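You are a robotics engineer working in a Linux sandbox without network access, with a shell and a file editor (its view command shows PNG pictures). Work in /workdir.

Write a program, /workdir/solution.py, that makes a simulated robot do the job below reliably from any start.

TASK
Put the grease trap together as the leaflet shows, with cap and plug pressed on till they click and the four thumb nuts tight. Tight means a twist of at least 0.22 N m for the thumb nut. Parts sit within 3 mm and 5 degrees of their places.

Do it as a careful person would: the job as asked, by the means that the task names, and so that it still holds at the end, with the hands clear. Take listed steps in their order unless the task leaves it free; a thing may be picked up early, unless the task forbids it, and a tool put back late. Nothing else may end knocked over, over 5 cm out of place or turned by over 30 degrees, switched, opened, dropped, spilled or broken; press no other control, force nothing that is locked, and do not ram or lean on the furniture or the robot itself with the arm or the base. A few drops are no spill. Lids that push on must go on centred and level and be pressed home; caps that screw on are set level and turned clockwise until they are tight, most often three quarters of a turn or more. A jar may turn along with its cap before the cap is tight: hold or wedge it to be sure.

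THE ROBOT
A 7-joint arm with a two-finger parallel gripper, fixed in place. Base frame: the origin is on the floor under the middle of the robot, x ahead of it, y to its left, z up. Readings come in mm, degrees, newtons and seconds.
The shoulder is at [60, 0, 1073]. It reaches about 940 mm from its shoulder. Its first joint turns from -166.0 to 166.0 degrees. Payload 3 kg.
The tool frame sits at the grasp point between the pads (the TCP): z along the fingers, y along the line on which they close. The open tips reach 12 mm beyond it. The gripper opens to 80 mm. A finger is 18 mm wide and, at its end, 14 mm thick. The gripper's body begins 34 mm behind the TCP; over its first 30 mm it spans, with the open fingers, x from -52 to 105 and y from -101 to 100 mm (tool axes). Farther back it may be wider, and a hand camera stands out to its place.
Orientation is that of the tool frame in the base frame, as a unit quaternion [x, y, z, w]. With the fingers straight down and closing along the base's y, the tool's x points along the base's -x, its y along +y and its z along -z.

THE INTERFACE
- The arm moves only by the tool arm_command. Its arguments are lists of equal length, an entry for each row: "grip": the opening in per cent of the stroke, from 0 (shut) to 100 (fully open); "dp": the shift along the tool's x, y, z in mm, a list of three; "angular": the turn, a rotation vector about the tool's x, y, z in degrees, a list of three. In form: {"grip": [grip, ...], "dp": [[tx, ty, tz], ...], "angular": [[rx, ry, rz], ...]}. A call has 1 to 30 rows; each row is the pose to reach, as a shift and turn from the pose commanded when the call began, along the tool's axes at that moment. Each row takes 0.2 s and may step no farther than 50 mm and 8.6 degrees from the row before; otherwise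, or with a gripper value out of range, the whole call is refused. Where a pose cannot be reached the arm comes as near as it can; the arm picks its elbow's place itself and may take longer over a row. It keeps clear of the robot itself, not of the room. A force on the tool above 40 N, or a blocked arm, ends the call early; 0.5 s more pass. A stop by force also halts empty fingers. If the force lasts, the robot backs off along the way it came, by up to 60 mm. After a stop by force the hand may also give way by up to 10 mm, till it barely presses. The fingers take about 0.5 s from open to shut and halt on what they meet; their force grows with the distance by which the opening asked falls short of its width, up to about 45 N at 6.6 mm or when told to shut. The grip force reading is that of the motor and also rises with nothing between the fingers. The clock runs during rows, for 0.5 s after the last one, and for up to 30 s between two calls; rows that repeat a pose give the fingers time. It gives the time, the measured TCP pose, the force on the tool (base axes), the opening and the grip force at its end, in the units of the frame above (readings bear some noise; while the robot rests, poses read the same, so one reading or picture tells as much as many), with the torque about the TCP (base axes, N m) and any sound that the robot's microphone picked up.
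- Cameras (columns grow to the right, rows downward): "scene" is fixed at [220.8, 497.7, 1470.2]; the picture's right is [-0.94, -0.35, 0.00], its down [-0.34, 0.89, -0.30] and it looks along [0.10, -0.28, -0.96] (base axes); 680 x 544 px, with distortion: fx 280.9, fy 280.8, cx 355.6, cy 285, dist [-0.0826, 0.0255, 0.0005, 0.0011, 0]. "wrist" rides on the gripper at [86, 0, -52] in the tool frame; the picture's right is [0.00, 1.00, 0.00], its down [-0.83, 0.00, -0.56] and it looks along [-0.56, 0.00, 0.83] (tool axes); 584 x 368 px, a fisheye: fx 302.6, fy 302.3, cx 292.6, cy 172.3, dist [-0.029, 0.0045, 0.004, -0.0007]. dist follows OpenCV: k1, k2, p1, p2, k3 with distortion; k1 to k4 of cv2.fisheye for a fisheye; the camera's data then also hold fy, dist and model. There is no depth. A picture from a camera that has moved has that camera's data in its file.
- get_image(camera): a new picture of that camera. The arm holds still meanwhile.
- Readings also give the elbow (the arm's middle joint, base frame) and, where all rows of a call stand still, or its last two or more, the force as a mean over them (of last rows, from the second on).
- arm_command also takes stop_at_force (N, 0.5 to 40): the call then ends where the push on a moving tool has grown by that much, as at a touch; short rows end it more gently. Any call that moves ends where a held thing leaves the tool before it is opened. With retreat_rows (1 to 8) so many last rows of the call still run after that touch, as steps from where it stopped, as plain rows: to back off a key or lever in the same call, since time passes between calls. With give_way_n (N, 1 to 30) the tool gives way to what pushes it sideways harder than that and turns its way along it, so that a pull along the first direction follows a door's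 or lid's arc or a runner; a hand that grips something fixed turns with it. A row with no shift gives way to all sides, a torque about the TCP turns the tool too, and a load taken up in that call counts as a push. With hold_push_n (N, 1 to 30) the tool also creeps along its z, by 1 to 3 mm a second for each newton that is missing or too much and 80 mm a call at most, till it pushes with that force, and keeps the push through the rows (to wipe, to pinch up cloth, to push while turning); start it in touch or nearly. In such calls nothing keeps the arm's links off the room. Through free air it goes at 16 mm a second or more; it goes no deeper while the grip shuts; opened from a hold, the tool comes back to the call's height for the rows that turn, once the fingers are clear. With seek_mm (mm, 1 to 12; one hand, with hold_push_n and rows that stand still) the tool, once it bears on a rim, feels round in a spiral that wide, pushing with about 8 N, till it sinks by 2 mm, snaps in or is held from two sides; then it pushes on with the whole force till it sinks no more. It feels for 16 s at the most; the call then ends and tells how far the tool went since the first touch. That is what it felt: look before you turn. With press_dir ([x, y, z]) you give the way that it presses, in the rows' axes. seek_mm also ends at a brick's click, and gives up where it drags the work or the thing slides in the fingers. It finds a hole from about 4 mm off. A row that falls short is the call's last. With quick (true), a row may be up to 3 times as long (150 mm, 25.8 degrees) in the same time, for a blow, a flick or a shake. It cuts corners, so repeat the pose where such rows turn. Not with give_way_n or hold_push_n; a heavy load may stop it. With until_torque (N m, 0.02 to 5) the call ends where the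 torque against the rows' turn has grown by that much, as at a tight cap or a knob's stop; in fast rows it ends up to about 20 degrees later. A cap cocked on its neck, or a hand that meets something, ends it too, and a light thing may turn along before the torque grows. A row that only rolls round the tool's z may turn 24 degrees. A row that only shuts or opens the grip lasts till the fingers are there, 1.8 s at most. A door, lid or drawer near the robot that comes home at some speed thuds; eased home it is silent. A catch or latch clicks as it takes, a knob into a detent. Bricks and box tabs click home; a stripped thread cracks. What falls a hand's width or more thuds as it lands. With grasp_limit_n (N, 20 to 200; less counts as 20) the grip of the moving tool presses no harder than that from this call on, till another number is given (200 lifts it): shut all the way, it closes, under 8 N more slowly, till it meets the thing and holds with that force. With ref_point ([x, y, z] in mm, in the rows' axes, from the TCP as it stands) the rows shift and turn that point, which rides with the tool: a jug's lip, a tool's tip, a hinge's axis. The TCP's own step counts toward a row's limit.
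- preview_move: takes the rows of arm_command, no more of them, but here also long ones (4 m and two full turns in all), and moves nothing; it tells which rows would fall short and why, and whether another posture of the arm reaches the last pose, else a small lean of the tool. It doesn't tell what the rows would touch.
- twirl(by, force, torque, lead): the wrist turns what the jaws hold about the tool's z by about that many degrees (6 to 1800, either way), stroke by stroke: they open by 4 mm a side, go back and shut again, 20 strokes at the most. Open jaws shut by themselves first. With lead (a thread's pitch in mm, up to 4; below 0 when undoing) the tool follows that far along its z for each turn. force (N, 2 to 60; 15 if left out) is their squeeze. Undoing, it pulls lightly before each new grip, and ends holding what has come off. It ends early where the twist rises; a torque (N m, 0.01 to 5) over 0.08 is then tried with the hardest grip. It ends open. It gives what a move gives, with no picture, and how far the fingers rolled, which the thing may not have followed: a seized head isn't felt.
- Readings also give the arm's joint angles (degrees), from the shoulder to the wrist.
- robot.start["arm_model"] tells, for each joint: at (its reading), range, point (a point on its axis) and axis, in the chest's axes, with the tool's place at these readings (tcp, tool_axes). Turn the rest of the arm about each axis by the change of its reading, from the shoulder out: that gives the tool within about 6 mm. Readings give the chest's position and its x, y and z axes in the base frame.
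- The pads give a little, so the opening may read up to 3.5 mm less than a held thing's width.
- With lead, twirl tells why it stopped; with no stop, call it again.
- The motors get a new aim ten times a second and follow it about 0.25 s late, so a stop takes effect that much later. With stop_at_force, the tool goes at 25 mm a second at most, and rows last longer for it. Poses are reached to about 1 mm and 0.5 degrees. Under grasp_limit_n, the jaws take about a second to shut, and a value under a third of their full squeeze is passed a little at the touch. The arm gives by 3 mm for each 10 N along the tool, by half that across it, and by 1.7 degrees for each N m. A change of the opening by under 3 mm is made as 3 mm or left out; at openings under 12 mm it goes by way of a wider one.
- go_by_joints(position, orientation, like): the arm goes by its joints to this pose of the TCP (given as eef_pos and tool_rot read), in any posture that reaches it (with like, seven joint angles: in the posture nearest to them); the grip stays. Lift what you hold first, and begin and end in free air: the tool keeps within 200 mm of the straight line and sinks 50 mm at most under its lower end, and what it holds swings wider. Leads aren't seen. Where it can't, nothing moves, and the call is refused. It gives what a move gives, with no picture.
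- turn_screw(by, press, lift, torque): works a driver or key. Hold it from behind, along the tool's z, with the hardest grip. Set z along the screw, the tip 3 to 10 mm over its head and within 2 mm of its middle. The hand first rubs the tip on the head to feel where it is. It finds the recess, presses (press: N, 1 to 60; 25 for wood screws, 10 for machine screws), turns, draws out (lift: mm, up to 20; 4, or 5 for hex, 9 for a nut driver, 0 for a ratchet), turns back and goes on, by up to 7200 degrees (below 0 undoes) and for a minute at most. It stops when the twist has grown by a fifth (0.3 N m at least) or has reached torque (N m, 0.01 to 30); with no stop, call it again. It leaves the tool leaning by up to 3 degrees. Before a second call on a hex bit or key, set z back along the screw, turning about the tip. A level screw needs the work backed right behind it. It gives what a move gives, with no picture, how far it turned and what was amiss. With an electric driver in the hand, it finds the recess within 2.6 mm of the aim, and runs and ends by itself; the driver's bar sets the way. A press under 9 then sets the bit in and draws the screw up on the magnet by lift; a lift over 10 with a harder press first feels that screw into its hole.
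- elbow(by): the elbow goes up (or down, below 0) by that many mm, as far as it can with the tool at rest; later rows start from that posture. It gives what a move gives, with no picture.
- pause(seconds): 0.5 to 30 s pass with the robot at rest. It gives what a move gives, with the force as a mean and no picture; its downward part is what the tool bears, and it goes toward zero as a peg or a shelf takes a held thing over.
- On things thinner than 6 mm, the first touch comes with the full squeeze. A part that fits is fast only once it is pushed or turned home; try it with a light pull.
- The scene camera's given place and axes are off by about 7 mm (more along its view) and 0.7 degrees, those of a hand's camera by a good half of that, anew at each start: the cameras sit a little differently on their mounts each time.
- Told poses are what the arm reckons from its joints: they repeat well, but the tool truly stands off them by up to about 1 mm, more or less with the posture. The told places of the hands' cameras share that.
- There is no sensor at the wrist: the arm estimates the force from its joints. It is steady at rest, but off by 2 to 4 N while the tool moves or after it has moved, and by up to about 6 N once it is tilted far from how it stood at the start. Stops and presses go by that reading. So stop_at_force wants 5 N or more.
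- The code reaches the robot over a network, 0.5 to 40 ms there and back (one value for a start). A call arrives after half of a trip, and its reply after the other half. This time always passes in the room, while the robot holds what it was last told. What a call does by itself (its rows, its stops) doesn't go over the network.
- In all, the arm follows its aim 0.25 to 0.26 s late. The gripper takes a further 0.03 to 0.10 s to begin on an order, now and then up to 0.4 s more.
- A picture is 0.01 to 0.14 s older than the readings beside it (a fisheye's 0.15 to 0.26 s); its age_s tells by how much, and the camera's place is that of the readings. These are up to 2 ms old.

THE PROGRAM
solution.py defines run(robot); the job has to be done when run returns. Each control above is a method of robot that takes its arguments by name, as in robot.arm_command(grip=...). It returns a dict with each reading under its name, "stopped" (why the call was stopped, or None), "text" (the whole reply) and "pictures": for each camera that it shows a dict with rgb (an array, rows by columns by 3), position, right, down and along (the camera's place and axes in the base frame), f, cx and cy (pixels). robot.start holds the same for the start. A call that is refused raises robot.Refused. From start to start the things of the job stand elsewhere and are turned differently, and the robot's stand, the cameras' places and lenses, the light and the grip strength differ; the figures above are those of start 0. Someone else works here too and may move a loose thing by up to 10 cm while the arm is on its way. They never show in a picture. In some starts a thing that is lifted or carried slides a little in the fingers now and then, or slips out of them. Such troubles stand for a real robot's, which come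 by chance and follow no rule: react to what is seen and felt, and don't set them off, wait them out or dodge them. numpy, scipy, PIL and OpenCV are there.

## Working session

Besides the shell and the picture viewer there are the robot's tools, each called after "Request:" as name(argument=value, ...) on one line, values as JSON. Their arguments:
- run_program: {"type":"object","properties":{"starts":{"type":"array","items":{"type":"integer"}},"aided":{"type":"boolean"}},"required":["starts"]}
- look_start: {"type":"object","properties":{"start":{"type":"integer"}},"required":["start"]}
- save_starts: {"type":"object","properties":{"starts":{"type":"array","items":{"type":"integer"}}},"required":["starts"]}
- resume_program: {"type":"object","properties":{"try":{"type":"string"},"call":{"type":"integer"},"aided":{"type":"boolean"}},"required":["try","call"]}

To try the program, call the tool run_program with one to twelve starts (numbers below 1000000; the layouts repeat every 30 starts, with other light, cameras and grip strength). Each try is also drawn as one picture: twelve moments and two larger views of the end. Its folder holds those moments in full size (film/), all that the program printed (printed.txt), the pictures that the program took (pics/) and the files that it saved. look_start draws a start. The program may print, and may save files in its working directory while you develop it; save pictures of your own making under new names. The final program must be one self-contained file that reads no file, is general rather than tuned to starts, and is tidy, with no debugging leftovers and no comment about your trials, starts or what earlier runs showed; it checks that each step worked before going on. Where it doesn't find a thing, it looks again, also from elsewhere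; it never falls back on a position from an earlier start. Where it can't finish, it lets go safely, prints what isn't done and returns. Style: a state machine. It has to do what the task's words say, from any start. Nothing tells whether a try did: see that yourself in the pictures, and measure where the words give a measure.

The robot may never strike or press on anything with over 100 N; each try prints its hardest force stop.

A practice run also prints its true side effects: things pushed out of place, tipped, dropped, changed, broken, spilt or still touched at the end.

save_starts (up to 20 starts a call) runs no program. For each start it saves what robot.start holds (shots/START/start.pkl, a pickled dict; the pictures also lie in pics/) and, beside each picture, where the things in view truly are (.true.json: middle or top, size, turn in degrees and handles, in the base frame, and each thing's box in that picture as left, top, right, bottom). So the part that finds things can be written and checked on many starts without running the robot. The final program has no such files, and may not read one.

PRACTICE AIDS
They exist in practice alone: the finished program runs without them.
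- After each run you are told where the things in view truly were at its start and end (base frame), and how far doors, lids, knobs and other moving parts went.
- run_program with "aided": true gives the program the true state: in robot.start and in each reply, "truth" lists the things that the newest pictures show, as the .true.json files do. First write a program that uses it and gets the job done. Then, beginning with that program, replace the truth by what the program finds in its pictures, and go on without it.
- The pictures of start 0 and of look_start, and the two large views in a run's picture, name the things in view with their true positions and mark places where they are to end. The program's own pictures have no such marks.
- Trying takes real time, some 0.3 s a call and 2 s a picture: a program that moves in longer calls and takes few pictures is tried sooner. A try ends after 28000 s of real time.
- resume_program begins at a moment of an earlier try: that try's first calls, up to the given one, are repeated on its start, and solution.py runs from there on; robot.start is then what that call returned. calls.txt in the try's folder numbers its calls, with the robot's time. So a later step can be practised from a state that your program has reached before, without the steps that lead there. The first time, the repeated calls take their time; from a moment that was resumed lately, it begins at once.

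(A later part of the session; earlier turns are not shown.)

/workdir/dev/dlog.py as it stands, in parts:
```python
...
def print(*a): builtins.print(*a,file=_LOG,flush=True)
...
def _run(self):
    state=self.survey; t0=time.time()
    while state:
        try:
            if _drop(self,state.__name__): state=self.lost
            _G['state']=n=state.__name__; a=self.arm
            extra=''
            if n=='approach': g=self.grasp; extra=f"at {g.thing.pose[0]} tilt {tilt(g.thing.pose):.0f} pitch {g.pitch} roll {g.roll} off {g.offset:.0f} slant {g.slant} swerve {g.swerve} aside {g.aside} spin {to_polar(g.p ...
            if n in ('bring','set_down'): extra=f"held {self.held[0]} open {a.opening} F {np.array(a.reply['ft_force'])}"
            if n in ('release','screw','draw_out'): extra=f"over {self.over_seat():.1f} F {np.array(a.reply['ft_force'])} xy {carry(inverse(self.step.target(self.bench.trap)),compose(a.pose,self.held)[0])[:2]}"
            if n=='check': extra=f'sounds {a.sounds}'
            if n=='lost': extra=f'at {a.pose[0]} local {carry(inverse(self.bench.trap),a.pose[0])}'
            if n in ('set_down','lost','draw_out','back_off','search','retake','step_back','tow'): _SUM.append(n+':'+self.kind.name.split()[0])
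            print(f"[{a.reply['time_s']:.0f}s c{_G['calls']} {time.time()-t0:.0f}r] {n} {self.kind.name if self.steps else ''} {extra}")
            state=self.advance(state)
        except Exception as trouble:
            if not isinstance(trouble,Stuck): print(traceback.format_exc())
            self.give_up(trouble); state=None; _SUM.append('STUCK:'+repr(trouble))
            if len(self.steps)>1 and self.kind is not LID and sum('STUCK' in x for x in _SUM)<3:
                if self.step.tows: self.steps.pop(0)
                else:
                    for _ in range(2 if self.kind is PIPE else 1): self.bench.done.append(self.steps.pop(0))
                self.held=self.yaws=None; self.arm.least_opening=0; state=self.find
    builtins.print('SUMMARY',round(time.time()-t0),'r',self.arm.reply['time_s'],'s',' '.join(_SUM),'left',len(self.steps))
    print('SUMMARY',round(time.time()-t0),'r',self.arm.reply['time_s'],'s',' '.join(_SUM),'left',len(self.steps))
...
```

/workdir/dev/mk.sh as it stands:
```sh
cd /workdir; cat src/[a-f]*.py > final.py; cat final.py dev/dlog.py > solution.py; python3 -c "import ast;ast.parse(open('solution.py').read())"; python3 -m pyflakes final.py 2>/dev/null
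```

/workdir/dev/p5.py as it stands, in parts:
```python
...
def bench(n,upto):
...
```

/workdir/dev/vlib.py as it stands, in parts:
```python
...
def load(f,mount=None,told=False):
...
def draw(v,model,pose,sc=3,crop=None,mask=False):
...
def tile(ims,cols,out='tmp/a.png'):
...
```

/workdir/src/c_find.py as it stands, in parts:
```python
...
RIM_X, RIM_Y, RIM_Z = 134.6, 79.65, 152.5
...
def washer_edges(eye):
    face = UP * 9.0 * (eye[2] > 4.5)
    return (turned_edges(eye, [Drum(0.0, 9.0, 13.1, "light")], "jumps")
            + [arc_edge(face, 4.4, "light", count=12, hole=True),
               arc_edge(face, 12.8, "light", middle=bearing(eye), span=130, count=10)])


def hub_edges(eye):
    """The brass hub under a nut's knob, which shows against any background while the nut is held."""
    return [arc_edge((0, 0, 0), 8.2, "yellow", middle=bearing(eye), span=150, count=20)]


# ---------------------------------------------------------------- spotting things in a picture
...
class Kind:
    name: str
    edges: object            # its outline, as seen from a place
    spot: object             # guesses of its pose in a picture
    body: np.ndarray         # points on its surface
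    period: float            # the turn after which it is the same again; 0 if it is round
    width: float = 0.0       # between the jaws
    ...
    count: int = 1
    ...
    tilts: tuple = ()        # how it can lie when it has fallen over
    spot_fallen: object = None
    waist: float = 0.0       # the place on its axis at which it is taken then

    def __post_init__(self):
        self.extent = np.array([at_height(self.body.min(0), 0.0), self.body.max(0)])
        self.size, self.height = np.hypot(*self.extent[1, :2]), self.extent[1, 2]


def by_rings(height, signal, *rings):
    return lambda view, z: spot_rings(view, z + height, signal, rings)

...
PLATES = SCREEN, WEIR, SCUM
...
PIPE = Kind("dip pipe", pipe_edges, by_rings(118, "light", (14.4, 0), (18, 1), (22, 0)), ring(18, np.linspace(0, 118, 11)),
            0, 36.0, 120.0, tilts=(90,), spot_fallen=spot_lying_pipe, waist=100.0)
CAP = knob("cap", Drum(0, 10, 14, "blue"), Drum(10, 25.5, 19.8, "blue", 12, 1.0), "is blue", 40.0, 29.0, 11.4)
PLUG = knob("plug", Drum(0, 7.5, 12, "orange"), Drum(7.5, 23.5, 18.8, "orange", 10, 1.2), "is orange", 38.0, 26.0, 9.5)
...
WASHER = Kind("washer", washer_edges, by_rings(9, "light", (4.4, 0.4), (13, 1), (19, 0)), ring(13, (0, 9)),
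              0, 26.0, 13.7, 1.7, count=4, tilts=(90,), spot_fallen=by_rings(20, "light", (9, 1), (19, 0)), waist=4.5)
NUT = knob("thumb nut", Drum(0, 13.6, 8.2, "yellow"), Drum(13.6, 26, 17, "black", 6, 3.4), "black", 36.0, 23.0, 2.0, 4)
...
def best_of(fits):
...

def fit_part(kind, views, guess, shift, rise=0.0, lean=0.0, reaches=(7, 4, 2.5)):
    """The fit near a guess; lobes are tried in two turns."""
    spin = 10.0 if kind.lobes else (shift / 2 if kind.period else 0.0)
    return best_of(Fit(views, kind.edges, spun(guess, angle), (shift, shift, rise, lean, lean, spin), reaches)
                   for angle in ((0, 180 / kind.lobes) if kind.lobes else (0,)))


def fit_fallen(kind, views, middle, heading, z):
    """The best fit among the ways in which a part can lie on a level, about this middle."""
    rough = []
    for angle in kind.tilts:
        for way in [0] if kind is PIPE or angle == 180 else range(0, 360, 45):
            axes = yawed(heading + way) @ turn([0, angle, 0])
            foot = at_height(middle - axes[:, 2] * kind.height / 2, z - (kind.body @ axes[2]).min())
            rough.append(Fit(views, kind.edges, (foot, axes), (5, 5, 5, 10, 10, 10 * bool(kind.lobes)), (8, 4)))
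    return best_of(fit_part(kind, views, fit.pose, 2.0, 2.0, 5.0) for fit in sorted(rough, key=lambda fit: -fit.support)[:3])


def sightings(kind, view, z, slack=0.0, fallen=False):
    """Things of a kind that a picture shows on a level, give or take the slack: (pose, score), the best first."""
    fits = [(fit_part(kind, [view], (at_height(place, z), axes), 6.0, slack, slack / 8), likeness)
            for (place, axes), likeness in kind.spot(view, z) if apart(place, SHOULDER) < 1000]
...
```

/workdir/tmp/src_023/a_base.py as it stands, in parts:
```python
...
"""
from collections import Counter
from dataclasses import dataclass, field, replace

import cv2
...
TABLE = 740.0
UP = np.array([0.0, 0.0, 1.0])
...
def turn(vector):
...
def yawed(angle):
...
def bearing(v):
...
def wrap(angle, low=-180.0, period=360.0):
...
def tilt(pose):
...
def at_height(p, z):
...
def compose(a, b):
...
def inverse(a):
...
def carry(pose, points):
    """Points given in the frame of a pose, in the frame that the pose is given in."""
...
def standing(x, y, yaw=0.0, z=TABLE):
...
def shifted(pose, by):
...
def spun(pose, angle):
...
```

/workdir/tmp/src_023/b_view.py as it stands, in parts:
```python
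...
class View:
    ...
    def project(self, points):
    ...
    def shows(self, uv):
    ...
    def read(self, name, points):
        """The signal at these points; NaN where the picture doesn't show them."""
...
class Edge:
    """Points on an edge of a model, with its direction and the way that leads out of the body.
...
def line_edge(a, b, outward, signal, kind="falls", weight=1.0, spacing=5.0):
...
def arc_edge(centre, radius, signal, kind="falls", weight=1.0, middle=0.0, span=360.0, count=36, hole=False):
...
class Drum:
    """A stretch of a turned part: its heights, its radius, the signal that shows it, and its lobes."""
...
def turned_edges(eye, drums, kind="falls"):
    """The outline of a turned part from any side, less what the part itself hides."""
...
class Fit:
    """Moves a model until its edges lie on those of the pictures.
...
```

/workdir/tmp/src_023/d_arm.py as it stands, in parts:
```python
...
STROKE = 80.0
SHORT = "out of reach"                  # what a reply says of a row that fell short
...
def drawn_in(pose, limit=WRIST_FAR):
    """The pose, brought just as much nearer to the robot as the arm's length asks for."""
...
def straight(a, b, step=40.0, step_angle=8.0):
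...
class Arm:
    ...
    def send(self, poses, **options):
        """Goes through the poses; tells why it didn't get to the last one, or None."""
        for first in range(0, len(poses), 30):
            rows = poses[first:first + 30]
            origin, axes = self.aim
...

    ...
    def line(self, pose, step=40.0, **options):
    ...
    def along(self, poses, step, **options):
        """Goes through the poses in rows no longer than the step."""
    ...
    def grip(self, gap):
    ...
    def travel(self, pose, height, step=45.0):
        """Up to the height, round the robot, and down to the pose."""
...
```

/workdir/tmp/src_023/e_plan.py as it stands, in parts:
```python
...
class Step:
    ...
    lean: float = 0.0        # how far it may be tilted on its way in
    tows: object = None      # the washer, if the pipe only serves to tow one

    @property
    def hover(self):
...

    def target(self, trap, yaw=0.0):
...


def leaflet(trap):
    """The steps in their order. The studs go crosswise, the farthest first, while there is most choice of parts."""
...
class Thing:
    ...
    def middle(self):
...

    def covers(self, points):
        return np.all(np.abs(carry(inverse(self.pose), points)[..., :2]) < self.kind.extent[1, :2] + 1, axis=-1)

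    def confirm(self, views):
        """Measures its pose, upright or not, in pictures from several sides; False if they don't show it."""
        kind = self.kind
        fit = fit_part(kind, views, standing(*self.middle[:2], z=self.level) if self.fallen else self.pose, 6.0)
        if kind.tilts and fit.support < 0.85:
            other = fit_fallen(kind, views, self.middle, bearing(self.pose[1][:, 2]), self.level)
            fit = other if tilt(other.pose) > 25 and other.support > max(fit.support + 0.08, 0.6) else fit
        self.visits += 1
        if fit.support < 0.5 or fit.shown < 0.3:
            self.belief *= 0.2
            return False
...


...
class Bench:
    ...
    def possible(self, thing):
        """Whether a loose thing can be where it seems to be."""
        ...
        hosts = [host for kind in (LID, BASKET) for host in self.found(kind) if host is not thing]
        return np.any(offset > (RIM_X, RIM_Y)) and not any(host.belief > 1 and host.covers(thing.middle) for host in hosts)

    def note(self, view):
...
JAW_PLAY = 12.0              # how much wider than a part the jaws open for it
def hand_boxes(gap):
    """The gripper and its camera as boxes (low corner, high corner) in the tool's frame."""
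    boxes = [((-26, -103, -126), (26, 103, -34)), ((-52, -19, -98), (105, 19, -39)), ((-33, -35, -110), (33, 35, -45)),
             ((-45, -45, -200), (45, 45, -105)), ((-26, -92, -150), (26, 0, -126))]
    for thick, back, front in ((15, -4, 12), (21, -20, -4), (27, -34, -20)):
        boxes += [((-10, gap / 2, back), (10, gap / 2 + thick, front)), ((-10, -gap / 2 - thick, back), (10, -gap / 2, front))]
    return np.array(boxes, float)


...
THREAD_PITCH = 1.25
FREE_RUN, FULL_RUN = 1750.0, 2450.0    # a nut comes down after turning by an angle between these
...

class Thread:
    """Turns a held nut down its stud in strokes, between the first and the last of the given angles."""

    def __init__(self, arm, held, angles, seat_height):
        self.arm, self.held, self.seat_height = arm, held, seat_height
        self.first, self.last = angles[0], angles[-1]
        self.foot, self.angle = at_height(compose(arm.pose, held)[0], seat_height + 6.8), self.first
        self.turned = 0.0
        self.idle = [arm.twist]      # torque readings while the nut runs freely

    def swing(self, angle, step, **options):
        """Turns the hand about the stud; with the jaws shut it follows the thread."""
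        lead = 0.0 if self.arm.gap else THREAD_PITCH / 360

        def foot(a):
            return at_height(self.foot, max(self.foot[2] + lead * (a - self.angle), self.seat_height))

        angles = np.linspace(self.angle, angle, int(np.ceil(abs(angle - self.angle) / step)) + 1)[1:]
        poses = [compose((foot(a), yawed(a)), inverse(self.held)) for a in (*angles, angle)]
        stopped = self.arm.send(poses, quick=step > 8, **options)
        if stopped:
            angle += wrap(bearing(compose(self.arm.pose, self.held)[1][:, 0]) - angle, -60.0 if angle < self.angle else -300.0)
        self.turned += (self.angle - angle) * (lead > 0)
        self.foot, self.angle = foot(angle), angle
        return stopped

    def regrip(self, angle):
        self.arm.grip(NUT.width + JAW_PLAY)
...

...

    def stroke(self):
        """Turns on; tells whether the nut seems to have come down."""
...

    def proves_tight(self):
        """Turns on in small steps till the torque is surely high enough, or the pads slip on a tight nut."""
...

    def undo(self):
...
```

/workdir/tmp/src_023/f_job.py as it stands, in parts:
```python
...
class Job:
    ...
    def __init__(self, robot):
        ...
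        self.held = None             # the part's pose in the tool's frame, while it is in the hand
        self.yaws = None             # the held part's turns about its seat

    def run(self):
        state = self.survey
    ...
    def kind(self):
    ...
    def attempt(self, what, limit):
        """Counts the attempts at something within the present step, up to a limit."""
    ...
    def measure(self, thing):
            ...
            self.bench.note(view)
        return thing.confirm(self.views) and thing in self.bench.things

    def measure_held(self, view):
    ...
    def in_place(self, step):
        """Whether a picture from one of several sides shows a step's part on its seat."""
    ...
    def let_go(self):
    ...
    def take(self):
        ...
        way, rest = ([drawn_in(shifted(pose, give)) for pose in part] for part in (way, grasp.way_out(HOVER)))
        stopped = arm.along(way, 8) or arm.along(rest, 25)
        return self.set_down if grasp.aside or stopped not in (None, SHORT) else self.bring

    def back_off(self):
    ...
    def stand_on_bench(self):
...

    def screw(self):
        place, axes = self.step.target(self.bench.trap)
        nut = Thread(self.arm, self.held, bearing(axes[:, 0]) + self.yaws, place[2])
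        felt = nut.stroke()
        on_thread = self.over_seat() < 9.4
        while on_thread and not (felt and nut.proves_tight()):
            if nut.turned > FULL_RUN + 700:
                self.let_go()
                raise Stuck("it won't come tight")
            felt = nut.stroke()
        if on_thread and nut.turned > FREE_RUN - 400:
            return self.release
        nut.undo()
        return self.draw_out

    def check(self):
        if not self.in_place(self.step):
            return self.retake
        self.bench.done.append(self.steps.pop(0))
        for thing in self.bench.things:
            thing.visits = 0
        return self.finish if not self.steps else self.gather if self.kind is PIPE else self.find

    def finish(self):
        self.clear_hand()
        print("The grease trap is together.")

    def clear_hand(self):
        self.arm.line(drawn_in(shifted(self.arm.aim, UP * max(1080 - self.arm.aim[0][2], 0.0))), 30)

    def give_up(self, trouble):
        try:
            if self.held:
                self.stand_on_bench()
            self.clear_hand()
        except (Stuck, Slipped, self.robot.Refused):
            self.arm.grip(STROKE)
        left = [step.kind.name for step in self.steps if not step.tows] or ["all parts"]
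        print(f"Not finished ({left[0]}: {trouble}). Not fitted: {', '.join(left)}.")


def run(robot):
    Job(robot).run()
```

```bash
cd /workdir && python3 - <<'EOF'
def edit(p,*pairs):
    s=open(p).read()
    for a,b in pairs:
        assert s.count(a)==1,(p,a,s.count(a))
        s=s.replace(a,b)
    open(p,'w').write(s)
edit('src/c_find.py',
('''    face = UP * 9.0 * (eye[2] > 4.5)
    return (turned_edges(eye, [Drum(0.0, 9.0, 13.1, "light")], "jumps")
            + [arc_edge(face, 4.4, "light", count=12, hole=True),
               arc_edge(face, 12.8, "light", middle=bearing(eye), span=130, count=10)])
''','''    return (turned_edges(eye, [Drum(0.0, 9.0, 13.1, "light")], "jumps")
            + [arc_edge((0, 0, 9), 4.4, "light", count=12, hole=True),
               arc_edge((0, 0, 9), 12.8, "light", middle=bearing(eye), span=130, count=10)])


def standing_washer_edges(eye):
    """A washer on its edge: its rim is lit, and its faces are in the shade."""
    return (turned_edges(eye, [Drum(0.0, 9.0, 13.1, "light")], "jumps")
            + [arc_edge(UP * z, 12.8, "light", middle=bearing(eye), span=130, count=10, hole=z * 2 - 9 > 0 == eye[2] > 4.5) for z in ()])
'''))
EOF
cp tmp/src_023/c_find.py tmp/c_old.py
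cat > dev/w3.py <<'EOF'
exec(open('dev/vlib.py').read())
from multiprocessing import Pool
mode=sys.argv[1]
def we(eye):
    face = UP * 9.0 * (eye[2] > 4.5); side=abs(eye[2]-4.5)<0.7*np.hypot(*eye[:2])
    E=turned_edges(eye, [Drum(0.0, 9.0, 13.1, "light")], "jumps")
    if mode=='3':
        # the lit rim between two darker sides
        return [Edge(e.points,e.along,e.outward,'light','jumps') for e in E]+[arc_edge(face, 12.8, "dark", middle=bearing(eye), span=130, count=14,weight=2)]
    if mode=='4':
        return [line_edge((0,0,0),(0,0,9),(0,1,0),'light',weight=0.0)]+[arc_edge(UP*z,12.8,'dark' if z==face[2] else 'light',middle=180,span=110,count=14) for z in (0,9.0)]+E
    if not side: return E+[arc_edge(face, 4.4, "light", count=12, hole=True), arc_edge(face, 12.8, "light", middle=bearing(eye), span=130, count=10)]
    return E+[arc_edge(face, 12.8, "dark", middle=bearing(eye), span=130, count=10)]
def fit_fallen(kind, views, middle, heading, z):
    rough=[]
    for way in range(0,180,30):
        axes = yawed(heading + way) @ turn([0, 90, 0])
        foot = at_height(middle - axes[:, 2] * kind.height / 2, z - (kind.body @ axes[2]).min())
        rough.append(Fit(views, we, (foot, axes), (0, 5, 5, 12, 0, 0), (7, 4, 2.5)))
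    return best_of(rough)
def job(a):
    f,g=a; v,w=load(f),load(g); out=[]
    b=Bench(trap=v.d['trap']); b.done=leaflet(b.trap)[:8]
    T=[t for t in v.d['truth'] or [] if 'washer' in t['name']]
    for pose,score in sightings(WASHER,v,TABLE,fallen=True):
        th=Thing(WASHER,pose)
        if not th.fallen or not b.possible(th) or not w.shows(w.project(th.middle)): continue
        real=[t['tilt'] for t in T if np.linalg.norm(th.middle-t['centre'])<15]
        o=fit_fallen(WASHER,[v,w],th.middle,bearing(pose[1][:,2]),TABLE)
        out.append((f[5:-4],real,score,o.support,wrap(bearing(o.pose[1][:,2]),0,180),th.middle))
    return out
pairs=[]
for r in sorted(glob.glob('runs/023_*')):
    F=sorted(glob.glob(r+'/v*.pkl'))
    pairs+=[(a,b) for a,b in zip(F,F[1:]) if 'find' in a and 'find' in b and pickle.load(open(a,'rb'))['kind']=='washer']
with Pool(os.cpu_count()) as p: R=sum(p.map(job,pairs),[])
real=np.array([r[2:5] for r in R if r[1]==[90]]); ph=np.array([r[2:5] for r in R if not r[1]])
print(len(pairs),'pairs; real',len(real),'score',np.percentile(real[:,0],[0,50,100]),'sup',np.percentile(real[:,1],[0,25,50,100]),'heading',np.percentile(real[:,2],[0,50,100]))
print('phantoms',len(ph),'score',np.percentile(ph[:,0],[50,90,100]),'sup',np.percentile(ph[:,1],[50,90,97,100]))
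EOF
for m in 2 3 4; do python3 dev/w3.py $m; done
```

```text
151 pairs; real 32 score [0.38 0.53 0.63] sup [0.52 0.71 0.75 0.89] heading [24.33 32.81 39.23]
phantoms 141 score [0.34 0.41 0.52] sup [0.5  0.62 0.65 0.76]
151 pairs; real 32 score [0.39 0.54 0.66] sup [0.49 0.74 0.77 0.92] heading [27.45 35.04 62.06]
phantoms 160 score [0.36 0.43 0.53] sup [0.54 0.65 0.7  0.76]
151 pairs; real 32 score [0.41 0.54 0.66] sup [0.51 0.79 0.81 0.91] heading [26.54 36.43 44.16]
phantoms 169 score [0.35 0.41 0.48] sup [0.5  0.59 0.66 0.73]
```

```bash
cd /workdir && python3 - <<'EOF'
def edit(p,*pairs):
    s=open(p).read()
    for a,b in pairs:
        assert s.count(a)==1,(p,a,s.count(a))
        s=s.replace(a,b)
    open(p,'w').write(s)
s=open('src/c_find.py').read()
a=s.index('def standing_washer_edges'); b=s.index('def hub_edges')
s=s[:a]+'''def standing_washer_edges(eye):
    """A washer on its edge, x downwards: the top of its rim is brighter than its faces and the bench."""
    arcs = [arc_edge(UP * z, 12.8, "light", middle=180, span=110, count=14) for z in (0, 9)]
    return washer_edges(eye)[:-2] + [Edge(arc.points, arc.along, UP * way, "light") for arc, way in zip(arcs, (-1, 1))]


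'''+s[b:]
a=s.index('def fit_part'); b=s.index('def sightings')
s=s[:a]+'''def fit_part(kind, views, guess, shift, rise=0.0, lean=0.0, reaches=(7, 4, 2.5)):
    """The fit near a guess; lobes are tried in two turns."""
    spin = 10.0 if kind.lobes else (shift / 2 if kind.period else 0.0)
    return best_of(Fit(views, kind.outline(guess), spun(guess, angle), (shift, shift, rise, lean, lean, spin), reaches)
                   for angle in ((0, 180 / kind.lobes) if kind.lobes else (0,)))


def fit_fallen(kind, views, middle, heading, z):
    """The best fit among the ways in which a part can lie on a level, about this middle."""
    guesses = []
    for angle in kind.tilts:
        for way in [0] if kind is PIPE or angle == 180 else range(0, 360, 45):
            axes = yawed(heading + way) @ turn([0, angle, 0])
            guesses.append((at_height(middle - axes[:, 2] * kind.height / 2, z - (kind.body @ axes[2]).min()), axes))
    if not kind.lobes:
        return best_of(Fit(views, kind.outline(guess), guess, (0, 5, 5, 12, 0, 0), (8, 4, 2.5)) for guess in guesses)
    rough = sorted((Fit(views, kind.edges, guess, (5, 5, 5, 10, 10, 10), (8, 4)) for guess in guesses), key=lambda fit: -fit.support)
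    return best_of(fit_part(kind, views, fit.pose, 2.0, 2.0, 5.0) for fit in rough[:3])


'''+s[b:]
open('src/c_find.py','w').write(s)
edit('src/c_find.py',
('''        self.size, self.height = np.hypot(*self.extent[1, :2]), self.extent[1, 2]
''','''        self.size, self.height = np.hypot(*self.extent[1, :2]), self.extent[1, 2]

    def outline(self, pose):
        return standing_washer_edges if self is WASHER and tilt(pose) > 45 else self.edges
'''),
('''    spot_fallen: object = None
''','''    spot_fallen: object = None    # guesses of its pose then
'''))
edit('src/e_plan.py',
('''        if kind.tilts and fit.support < 0.85:
            other = fit_fallen(kind, views, self.middle, bearing(self.pose[1][:, 2]), self.level)
            fit = other if tilt(other.pose) > 25 and other.support > max(fit.support + 0.08, 0.6) else fit
''','''        if kind.tilts and fit.support < 0.85:
            leaning = fit_part(kind, views, fit.pose, 3.0, 4.0, 12.0, (7, 5, 4, 2.5))
            lying = fit_fallen(kind, views, self.middle, bearing(self.pose[1][:, 2]), self.level)
            fit = leaning if leaning.support > max(fit.support + 0.15, 0.75) else fit
            fit = lying if tilt(lying.pose) > 25 and lying.support > max(fit.support + 0.08, 0.6) else fit
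'''),
('''        return np.any(offset > (RIM_X, RIM_Y)) and not any(host.belief > 1 and host.covers(thing.middle) for host in hosts)
''','''        if thing.kind not in PLATES and any(place.covers(thing.middle, 20) for place in self.vacant if place.kind in PLATES):
            return False
        return np.any(offset > (RIM_X, RIM_Y)) and not any(host.belief > 1 and host.covers(thing.middle) for host in hosts)
'''),
('''    def covers(self, points):
        return np.all(np.abs(carry(inverse(self.pose), points)[..., :2]) < self.kind.extent[1, :2] + 1, axis=-1)
''','''    def covers(self, points, margin=1.0):
        return np.all(np.abs(carry(inverse(self.pose), points)[..., :2]) < self.kind.extent[1, :2] + margin, axis=-1)
'''))
EOF
cat > dev/w2.py <<'EOF'
exec(open('dev/vlib.py').read())
# confirm() on every pair of find views: true small parts and what it makes of them
from multiprocessing import Pool
K={'washer':WASHER,'nut':NUT,'cap':CAP,'plug':PLUG,'pipe':PIPE}
def job(a):
    f,g=a; v,w=load(f),load(g); out=[]
    for t in v.d['truth'] or []:
        k=K.get(t['name'].split()[-1])
        if not k: continue
        P=np.array(t['centre'],float)
        if not all(u.shows(u.project(P)) and np.linalg.norm(u.project(P)-[292,172])<110 for u in (v,w)): continue
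        if not any(np.allclose(u['centre'],P,atol=2) for u in w.d['truth']): continue
        if np.all(np.abs(carry(inverse(v.d['trap']),P)[:2])<(140,112)): continue
        th=Thing(k,standing(P[0]+1,P[1]-1)); ok=th.confirm([v,w])
        out.append((f[5:-4],k.name,t['tilt'],ok,round(tilt(th.pose)),round(np.linalg.norm(th.middle-P),1)))
    return out
pairs=[]
for r in sorted(glob.glob('runs/023_*')):
    F=sorted(glob.glob(r+'/v*.pkl'))
    pairs+=[(a,b) for a,b in zip(F,F[1:]) if 'find' in a and 'find' in b]
with Pool(os.cpu_count()) as p: R=sum(p.map(job,pairs),[])
print(len(R))
for r in R:
    if 5<=r[2]<=175 or r[4]>0 or not r[3]: print(*r)
EOF
time python3 dev/w2.py
```

```text
255
023_start121/v063_find thumb nut 0 True 44 5.9
023_start128/v035_find washer 0 True 90 9.4
023_start132/v093_find washer 90 True 90 1.5
023_start132/v094_find washer 90 True 90 1.3
023_start132/v121_find washer 90 True 90 1.9
023_start132/v122_find washer 90 True 90 1.3
023_start132/v135_find washer 90 True 90 1.3
023_start132/v136_find washer 90 True 90 1.4
023_start132/v137_find washer 90 True 90 1.3
023_start132/v170_find washer 90 True 90 1.8
023_start132/v171_find washer 90 True 90 1.4
023_start132/v172_find washer 90 True 90 1.5
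023_start132/v173_find washer 90 True 90 1.8
023_start143/v067_find washer 20 True 0 4.8
023_start143/v068_find washer 20 True 0 4.8
023_start143/v069_find washer 20 True 0 4.7
023_start143/v070_find washer 20 True 15 2.6
023_start143/v073_find washer 20 True 18 1.2
023_start143/v076_find washer 20 True 19 1.6
023_start143/v079_find washer 20 True 0 4.9
023_start143/v084_find washer 20 True 0 4.8
023_start143/v087_find washer 20 True 16 1.5
023_start143/v090_find washer 20 True 17 1.6
023_start143/v093_find washer 20 True 17 1.6
023_start143/v109_find washer 20 True 16 3.0
023_start143/v112_find washer 20 True 19 1.3
real	0m35.032s
user	1m5.260s
sys	0m1.734s
```

```bash
cd /workdir && cat > tmp/t.py <<'EOF'
exec(open('dev/vlib.py').read())
ims=[]
for f,k,word in (('runs/023_start121/v063_find.pkl',NUT,'nut'),('runs/023_start128/v035_find.pkl',WASHER,'washer')):
    F=sorted(glob.glob(os.path.dirname(f)+'/v*.pkl')); v,w=load(f),load(F[F.index(f)+1])
    for t in v.d['truth']:
        P=np.array(t['centre'],float)
        if word in t['name'] and all(u.shows(u.project(P)) and np.linalg.norm(u.project(P)-[292,172])<110 for u in (v,w)):
            a=fit_part(k,[v,w],standing(P[0]+1,P[1]-1),6.0); b=fit_fallen(k,[v,w],P,0,TABLE)
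            print(f,v.d['kind'],P,a.support,b.support,tilt(b.pose))
            ims+=[draw(u,k.edges,a.pose,6,(300,300)) for u in (v,w)]
tile(ims,4)
EOF
python3 tmp/t.py
```

```text
runs/023_start121/v063_find.pkl washer [194. 575. 753.] 0.6928316486163402 0.7815126050420168 49.63614561656015
runs/023_start121/v063_find.pkl washer [157. 522. 753.] 0.71251790087764 0.816 39.64652864745275
runs/023_start128/v035_find.pkl dip pipe [502. 208. 744.] 0.5755140643853408 0.6706625264266441 89.99999999999999
```

View /workdir/tmp/a.png

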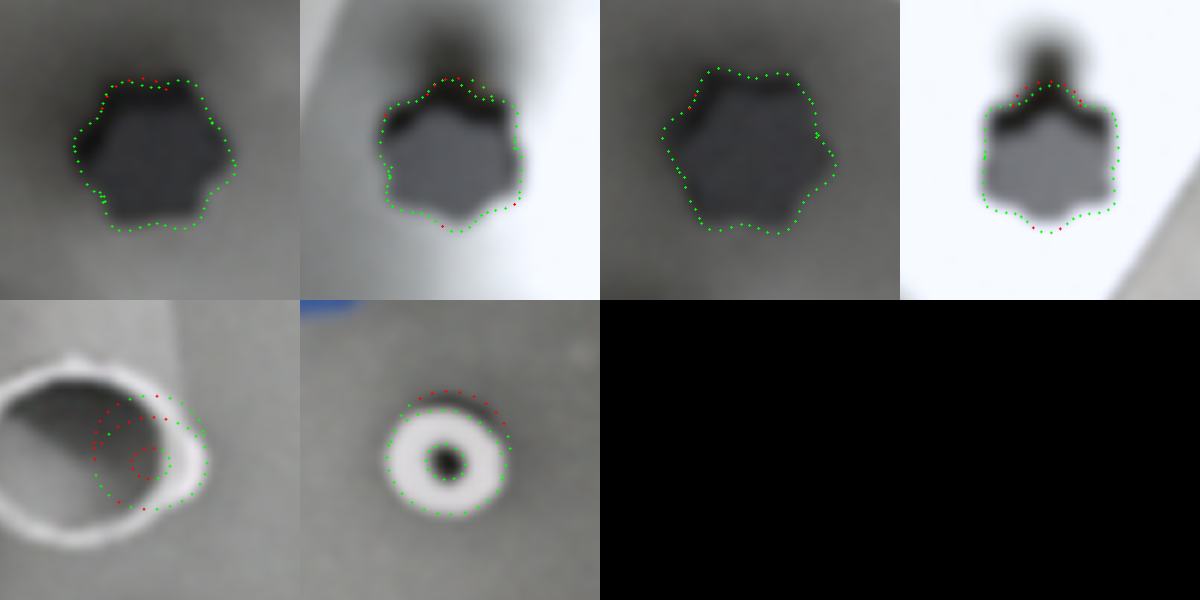

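```bash
cd /workdir && cat > dev/ed.py <<'EOF'
def edit(p,*pairs):
    s=open(p).read()
    for a,b in pairs:
        assert s.count(a)==1,(p,a,s.count(a))
        s=s.replace(a,b)
    open(p,'w').write(s)
def between(p,a,b,new):
    s=open(p).read(); i=s.index(a); j=s.index(b,i) if b else len(s)
    open(p,'w').write(s[:i]+new+s[j:])
EOF
python3 - <<'EOF'
exec(open('dev/ed.py').read())
edit('src/d_arm.py',
('''        for first in range(0, len(poses), 30):
''','''        poses = straight(self.aim, poses[0], 48.0, 25.0 if options.get("quick") else 8.4) + poses[1:]
        for first in range(0, len(poses), 30):
'''))
edit('src/e_plan.py',
('''    def confirm(self, views):
        """Measures its pose, upright or not, in pictures from several sides; False if they don't show it."""''',
'''    def confirm(self, views, astray):
        """Measures its pose in pictures from several sides, upright unless it is astray; False if they don't show it."""'''),
('if kind.tilts and fit.support < 0.85:','if astray and kind.tilts and fit.support < 0.85:'),
('fit = lying if tilt(lying.pose) > 25 and','fit = lying if tilt(lying.pose) > 45 and'),
('''    tows: object = None      # the washer, if the pipe only serves to tow one
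''','''    tows: object = None      # the washer, if the pipe only serves to tow one
    thread: object = None    # how far the nut has been run down, if the step is to tighten it
'''),
('''    """The gripper and its camera as boxes (low corner, high corner) in the tool's frame."""
''','''    """The gripper, the way that its jaws shut and its camera as boxes (low corner, high corner) in the tool's frame."""
'''),
('''    for thick, back, front in ((15, -4, 12), (21, -20, -4), (27, -34, -20)):
        boxes += [((-10, gap / 2, back), (10, gap / 2 + thick, front)), ((-10, -gap / 2 - thick, back), (10, -gap / 2, front))]
''','''    inner = max(gap - JAW_PLAY, 0.0) / 2
    for thick, back, front in ((15, -4, 12), (21, -20, -4), (27, -34, -20)):
        boxes += [((-10, inner, back), (10, gap / 2 + thick, front)), ((-10, -gap / 2 - thick, back), (10, -inner, front))]
'''))
between('src/e_plan.py','class Thread:','    def regrip','''class Thread:
    """Turns a held nut down its stud in strokes, between the first and the last of the given angles."""

    def __init__(self, arm, held, angles, seat_height):
        self.arm, self.held, self.seat_height = arm, held, seat_height
        self.first, self.last = angles[0], angles[-1]
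        self.foot, self.angle = at_height(compose(arm.pose, held)[0], seat_height + 6.8), self.first
        self.turned = 0.0
        self.idle = [arm.twist]      # torque readings while the nut runs freely

    def hand(self, angle):
        """The hand's pose at an angle about the stud; with the jaws shut it follows the thread."""
        fall = 0.0 if self.arm.gap else (self.angle - angle) * THREAD_PITCH / 360
        return compose((at_height(self.foot, max(self.foot[2] - fall, self.seat_height)), yawed(angle)), inverse(self.held))

    def swing(self, angle, step, **options):
        angles = np.linspace(self.angle, angle, int(np.ceil(abs(angle - self.angle) / step)) + 1)[1:]
        stopped = self.arm.send([self.hand(a) for a in (*angles, angle)], quick=step > 8, **options)
        if stopped:
            angle += wrap(bearing(compose(self.arm.pose, self.held)[1][:, 0]) - angle, -60.0 if angle < self.angle else -300.0)
        self.turned += 0.0 if self.arm.gap else self.angle - angle
        self.foot, self.angle = compose(self.hand(angle), self.held)[0], angle
        return stopped

''')
between('src/e_plan.py','    def stroke(self):','    def proves_tight','''    def stroke(self, most, step, torque):
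        """Turns on by so much at most; tells whether the torque has stopped it."""
        if self.angle - self.last < 10:
            self.regrip(self.first)
        return bool(self.swing(max(self.angle - most, self.last), step, until_torque=torque))

    def run_down(self):
        """Brings the nut to just over its washer; False if it hasn't taken the thread, or jams on it."""
        while self.turned < FREE_RUN - 10:
            if self.stroke(FREE_RUN - self.turned, 15.0 if self.turned else 8.0, 0.6):
                if self.proves_tight():
                    return self.turned > FREE_RUN - 400
            else:
                self.idle.append(self.arm.twist)
            if compose(self.arm.pose, self.held)[0][2] > self.seat_height + 9.4:
                return False
        return True

    def tighten(self):
        while self.turned < FULL_RUN + 700:
            felt = self.stroke(140.0, 5.0, 0.5) or self.load() > 0.2 or self.turned > FULL_RUN
            if felt and self.proves_tight():
                return True
        return False

''')
edit('src/f_job.py',
('''        return thing.confirm(self.views) and thing in self.bench.things
''','''        return thing.confirm(self.views, thing.kind in self.bench.astray) and thing in self.bench.things
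'''),
('''        self.yaws = None             # the held part's turns about its seat
''','''        self.yaws = None             # the held part's turns about its seat
        self.thread = None           # of the nut that was run down last
'''),
('''        stopped = arm.along(way, 8) or arm.along(rest, 25)
        return self.set_down if grasp.aside or stopped not in (None, SHORT) else self.bring
''','''        if arm.along(way, 5, stop_at_force=25) not in (None, SHORT):
            return self.leave
        stopped = arm.along(rest, 25)
        return self.set_down if grasp.aside or stopped not in (None, SHORT) else self.bring

    def leave(self):
        """The part doesn't come free: lowers it again, and lets go."""
        self.arm.line(self.grasp.pose(), 3, stop_at_force=10)
        self.let_go()
        self.attempt("lift it", 3)
        self.bench.things.append(self.grasp.thing)
        return self.back_off
'''))
between('src/f_job.py','    def screw(self):','    def finish(self):','''    def screw(self):
        """Runs the nut down loosely. None is tightened before all are on, as the jolt can throw a bare washer off."""
        place, axes = self.step.target(self.bench.trap)
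        self.thread = Thread(self.arm, self.held, bearing(axes[:, 0]) + self.yaws, place[2])
        if self.thread.run_down():
            return self.release
        self.thread.undo()
        return self.draw_out

    def tighten(self):
        """Takes hold again of a nut that has been run down, and turns it till it is tight."""
        arm, nut = self.arm, self.step.thread
        self.attempt("tighten it", 3)
        if not self.in_place(self.step):
            return self.tighten
        arm.gap = NUT.width + JAW_PLAY
        nut.foot, nut.angle = at_height(self.step.target(self.bench.trap)[0], nut.foot[2]), nut.first
        above = drawn_in(shifted(nut.hand(nut.first), UP * 30))
        self.travel(above)
        if not arm.line(nut.hand(nut.first), 4, stop_at_force=10):
            arm.grip(0.0)
        tight = abs(arm.opening - NUT.width) < 5 and nut.tighten()
        self.let_go()
        arm.line(drawn_in(shifted(arm.aim, UP * 30)), 10)
        return self.check if tight else self.tighten

    def check(self):
        if not self.in_place(self.step):
            return self.tighten if self.step.thread else self.retake
        step = self.steps.pop(0)
        self.bench.done += [] if step.thread else [step]
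        if step.kind is NUT and not step.thread:
            x, y, _ = carry(inverse(self.bench.trap), self.thread.foot)
            self.steps.append(Step(NUT, (x, y, step.seat[2]), thread=self.thread))
        for thing in self.bench.things:
            thing.visits = 0
        if not self.steps:
            return self.finish
        return self.tighten if self.step.thread else self.gather if step.kind is PIPE and self.kind is PIPE else self.find

''')
EOF
grep -n "self.gather" src/f_job.py; grep -n "def shows_seated" -A5 src/f_job.py
```

```text
413:        return self.gather
509:        return self.tighten if self.step.thread else self.gather if step.kind is PIPE and self.kind is PIPE else self.find
143:    def shows_seated(self, view, step):
144-        target = step.target(self.bench.trap)
145-        fit = fit_part(step.kind, [view], target, 1.0, 3.0)
146-        return fit.support > (0.3 if step.kind in PLATES else 0.48) and np.linalg.norm(fit.pose[0] - target[0]) < 3.5
147-
148-    def in_place(self, step):
```

```bash
cd /workdir && python3 - <<'EOF'
exec(open('dev/ed.py').read())
edit('src/f_job.py',
("self.gather if step.kind is PIPE and self.kind is PIPE else self.find","self.gather if self.kind is PIPE else self.find"))
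between('src/f_job.py','    def give_up(self','def run(robot)','''    def give_up(self, trouble):
        with suppress(Stuck, Slipped, self.robot.Refused):
            if self.held:
                self.stand_on_bench()
        self.arm.grip(min(self.arm.opening + JAW_PLAY, STROKE))
        self.clear_hand()
        left = [("tighten the " if step.thread else "fit the ") + step.kind.name for step in self.steps if not step.tows]
        print(f"Not finished: {trouble}. Still to do: {', '.join(left) or 'everything'}.")


''')
edit('src/a_base.py',("from collections import Counter\n","from collections import Counter\nfrom contextlib import suppress\n"))
edit('dev/dlog.py',
("if n in ('set_down','lost','draw_out','back_off','search','retake','step_back','tow'):","if n in ('set_down','lost','draw_out','back_off','search','retake','step_back','tow','leave') or n=='tighten' and self.tries['tighten it',self.step]:"),
("                if self.step.tows: self.steps.pop(0)\n","                if self.step.tows or self.step.thread: self.steps.pop(0)\n"),
("self.arm.least_opening=0; state=self.find","self.arm.least_opening=0; state=self.tighten if self.step.thread else self.find"))
EOF
sh dev/mk.sh; python3 dev/lint.py; python3 -c "import final"; sed -n '/def screw/,/def finish/p' src/f_job.py
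```

```text
undefined set()
unused set()
lines 1911 long 4
    def screw(self):
        """Runs the nut down loosely. None is tightened before all are on, as the jolt can throw a bare washer off."""
        place, axes = self.step.target(self.bench.trap)
        self.thread = Thread(self.arm, self.held, bearing(axes[:, 0]) + self.yaws, place[2])
        if self.thread.run_down():
            return self.release
        self.thread.undo()
        return self.draw_out

    def tighten(self):
        """Takes hold again of a nut that has been run down, and turns it till it is tight."""
        arm, nut = self.arm, self.step.thread
        self.attempt("tighten it", 3)
        if not self.in_place(self.step):
            return self.tighten
        arm.gap = NUT.width + JAW_PLAY
        nut.foot, nut.angle = at_height(self.step.target(self.bench.trap)[0], nut.foot[2]), nut.first
        above = drawn_in(shifted(nut.hand(nut.first), UP * 30))
        self.travel(above)
        if not arm.line(nut.hand(nut.first), 4, stop_at_force=10):
            arm.grip(0.0)
        tight = abs(arm.opening - NUT.width) < 5 and nut.tighten()
        self.let_go()
        arm.line(drawn_in(shifted(arm.aim, UP * 30)), 10)
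        return self.check if tight else self.tighten

    def check(self):
        if not self.in_place(self.step):
            return self.tighten if self.step.thread else self.retake
        step = self.steps.pop(0)
        self.bench.done += [] if step.thread else [step]
        if step.kind is NUT and not step.thread:
            x, y, _ = carry(inverse(self.bench.trap), self.thread.foot)
            self.steps.append(Step(NUT, (x, y, step.seat[2]), thread=self.thread))
        for thing in self.bench.things:
            thing.visits = 0
        if not self.steps:
            return self.finish
        return self.tighten if self.step.thread else self.gather if self.kind is PIPE else self.find

    def finish(self):
```

```bash
cd /workdir && sh dev/mk.sh && python3 dev/lint.py; wc -l final.py solution.py; cat dev/dlog.py; ls runs | tail -20
```

```text
  1911 final.py
  1997 solution.py
  3908 total

# ---- development logging
import pickle,time,sys as _sys,traceback,builtins
np.set_printoptions(precision=1,suppress=True,linewidth=200)
_LOG=open('log.txt','w')
def print(*a): builtins.print(*a,file=_LOG,flush=True)
_KN=('time_s','eef_pos','tool_rot','ft_force','wrist_torque','opening','grasp_force','joint angles','elbow','chest position','chest axes','mean force','stops so far',"joints allow a turn about the tool's z of")
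_G=dict(n=0,calls=0,state='',job=None)
_DROPS={}
_read=Arm.read
def _read2(self,o):
    r=_read(self,o); _G['calls']+=1
    ex=[l[:150] for l in o['text'].split('\n') if l.split(':')[0] not in _KN and 'as much as was asked' not in l and not l.startswith('truth')]
    if ex: print('      >>',o['time_s'],self.pose[0],np.array(o['ft_force']),'open',o['opening'],ex)
    return r
Arm.read=_read2
def _look(self):
    o=self.robot.get_image(camera='wrist'); pic=o['pictures']['wrist']; a=self.arm; _G['n']+=1; _G['calls']+=1
    name=f"v{_G['n']:03d}_{_G['state']}"; P=dict(pic); P['rgb']=cv2.imencode('.png',pic['rgb'])[1]
    pickle.dump(dict(pic=P,p=a.pose[0],quat=a.reply['tool_rot'],opening=a.opening,truth=o.get('truth'),mount=self.mount,trap=self.bench.trap,held=self.held,kind=self.kind.name if self.steps else None,seat=self.step.seat if self.steps else None,
        things=[(t.kind.name,t.pose,t.belief) for t in self.bench.things],vacant=[(t.kind.name,t.pose,t.belief) for t in self.bench.vacant],done=len(self.bench.done),astray=[k.name for k in self.bench.astray]),open(name+'.pkl','wb'))
    print('    look',name,a.pose[0],'spin %.0f'%to_polar(a.pose)[3],'err',a.pose[0]-a.aim[0],'q3',a.reply['joint angles'][2])
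    if o.get('truth') and self.held:
        T=[t for t in o['truth'] if self.kind.name.split()[-1] in t['name'] and np.linalg.norm(np.array(t['centre'])-a.pose[0])<100]
        for t in T: print('      truth held',carry(inverse(compose(a.pose,self.held)),t['centre']),t['tilt'],t['name'])
    if o.get('truth') and self.steps and (self.kind in self.bench.astray or _G['state']=='gather') and not _G['state'] in ('search','bring'):
        for t in o['truth']:
            if ('washer' if _G['state']=='gather' else self.kind.name.split()[-1]) in t['name']: print('      truth',t['name'],t['centre'],'tilt',t['tilt'],'local',carry(inverse(self.bench.trap),t['centre']))
    return View(pic,a.pose[0],a.opening,self.mount)
Job.look=_look
_fit=Fit.__init__
def _fit2(self,*a,**k):
    _fit(self,*a,**k); f=_sys._getframe(1); who=f.f_code.co_name
    if who in ('track_trap','measure_held','calibrate'): print('      fit',who,self.change[:6],'sup %.2f shown %.2f'%(self.support,self.shown),*([self.change[6:].round(2).tolist()] if self.mount is not None else []))
    elif who=='support_in': print('      view sup %.2f'%self.support)
Fit.__init__=_fit2
def _wrapfit(fn):
    def g(*a,**k):
        r=fn(*a,**k); who=_sys._getframe(1).f_code.co_name
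        if who not in ('sightings','<genexpr>'): print('     ',fn.__name__,who,r.pose[0],'tilt %.0f'%tilt(r.pose),r.change[:6],'sup %.2f shown %.2f'%(r.support,r.shown))
        return r
    return g
fit_part=_wrapfit(fit_part); fit_fallen=_wrapfit(fit_fallen)
_note=Bench.note
def _note2(self,view):
    old={id(t):t.belief for t in self.things}; _note(self,view)
    print('      noted',*[f'{t.kind.name.split()[0][:4]}({t.pose[0][0]:.0f},{t.pose[0][1]:.0f}{"F"*t.fallen}{"L"*int(t.level>850)}){t.belief:.2f}' for t in self.things if t.belief!=old.get(id(t)) and max(t.belief,old.get(id(t),0))>.15])
Bench.note=_note2
_swing=Thread.swing
def _swing2(self,angle,step,**o):
    r=_swing(self,angle,step,**o); a=self.arm
    print(f'      load {self.load():.2f} turned {self.turned:.0f} step {step:.0f} t {a.reply["time_s"]} F',np.array(a.reply['ft_force']),'open',a.opening,'d',compose(a.pose,self.held)[0]-self.foot,'da %.1f'%wrap(bearing(compose(a.pose,self.held)[1][:,0])-self.angle)); return r
Thread.swing=_swing2
_SUM=[]
def _drop(self,n):
    how=_DROPS.get(self.kind.name if self.steps else '')
    if how and self.held and n==('insert' if how=='hover' else 'bring'):
        del _DROPS[self.kind.name]; a=self.arm; _SUM.append('FORCED:'+self.kind.name)
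        if how=='lid': self.travel((carry(self.bench.trap,(40,-40,225)),a.aim[1]),exactly=False)
        a.grip(self.kind.width+12); a.least_opening=0; a.grip(0.0); return True
def _run(self):
    state=self.survey; t0=time.time()
    while state:
        try:
            if _drop(self,state.__name__): state=self.lost
            _G['state']=n=state.__name__; a=self.arm
            extra=''
            if n=='approach': g=self.grasp; extra=f"at {g.thing.pose[0]} tilt {tilt(g.thing.pose):.0f} pitch {g.pitch} roll {g.roll} off {g.offset:.0f} slant {g.slant} swerve {g.swerve} aside {g.aside} spin {to_polar(g.pose())[3]:.0f} room {g.room(g.way_out(),self.bench.obstacles(g.thing)):.0f}"
            if n in ('bring','set_down'): extra=f"held {self.held[0]} open {a.opening} F {np.array(a.reply['ft_force'])}"
            if n in ('release','screw','draw_out'): extra=f"over {self.over_seat():.1f} F {np.array(a.reply['ft_force'])} xy {carry(inverse(self.step.target(self.bench.trap)),compose(a.pose,self.held)[0])[:2]}"
            if n=='check': extra=f'sounds {a.sounds}'
            if n=='lost': extra=f'at {a.pose[0]} local {carry(inverse(self.bench.trap),a.pose[0])}'
            if n in ('set_down','lost','draw_out','back_off','search','retake','step_back','tow','leave') or n=='tighten' and self.tries['tighten it',self.step]: _SUM.append(n+':'+self.kind.name.split()[0])
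            print(f"[{a.reply['time_s']:.0f}s c{_G['calls']} {time.time()-t0:.0f}r] {n} {self.kind.name if self.steps else ''} {extra}")
            state=self.advance(state)
        except Exception as trouble:
            if not isinstance(trouble,Stuck): print(traceback.format_exc())
            self.give_up(trouble); state=None; _SUM.append('STUCK:'+repr(trouble))
            if len(self.steps)>1 and self.kind is not LID and sum('STUCK' in x for x in _SUM)<3:
                if self.step.tows or self.step.thread: self.steps.pop(0)
                else:
                    for _ in range(2 if self.kind is PIPE else 1): self.bench.done.append(self.steps.pop(0))
                self.held=self.yaws=None; self.arm.least_opening=0; state=self.tighten if self.step.thread else self.find
    builtins.print('SUMMARY',round(time.time()-t0),'r',self.arm.reply['time_s'],'s',' '.join(_SUM),'left',len(self.steps))
    print('SUMMARY',round(time.time()-t0),'r',self.arm.reply['time_s'],'s',' '.join(_SUM),'left',len(self.steps))
Job.run=_run
020_start92
020_start93
020_start94
021_start100
022_start100
023_start121
023_start125
023_start127
023_start128
023_start129
023_start132
023_start133
023_start138
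023_start139
023_start142
023_start143
023_start146
024_start132
025_start132
026_start132
```

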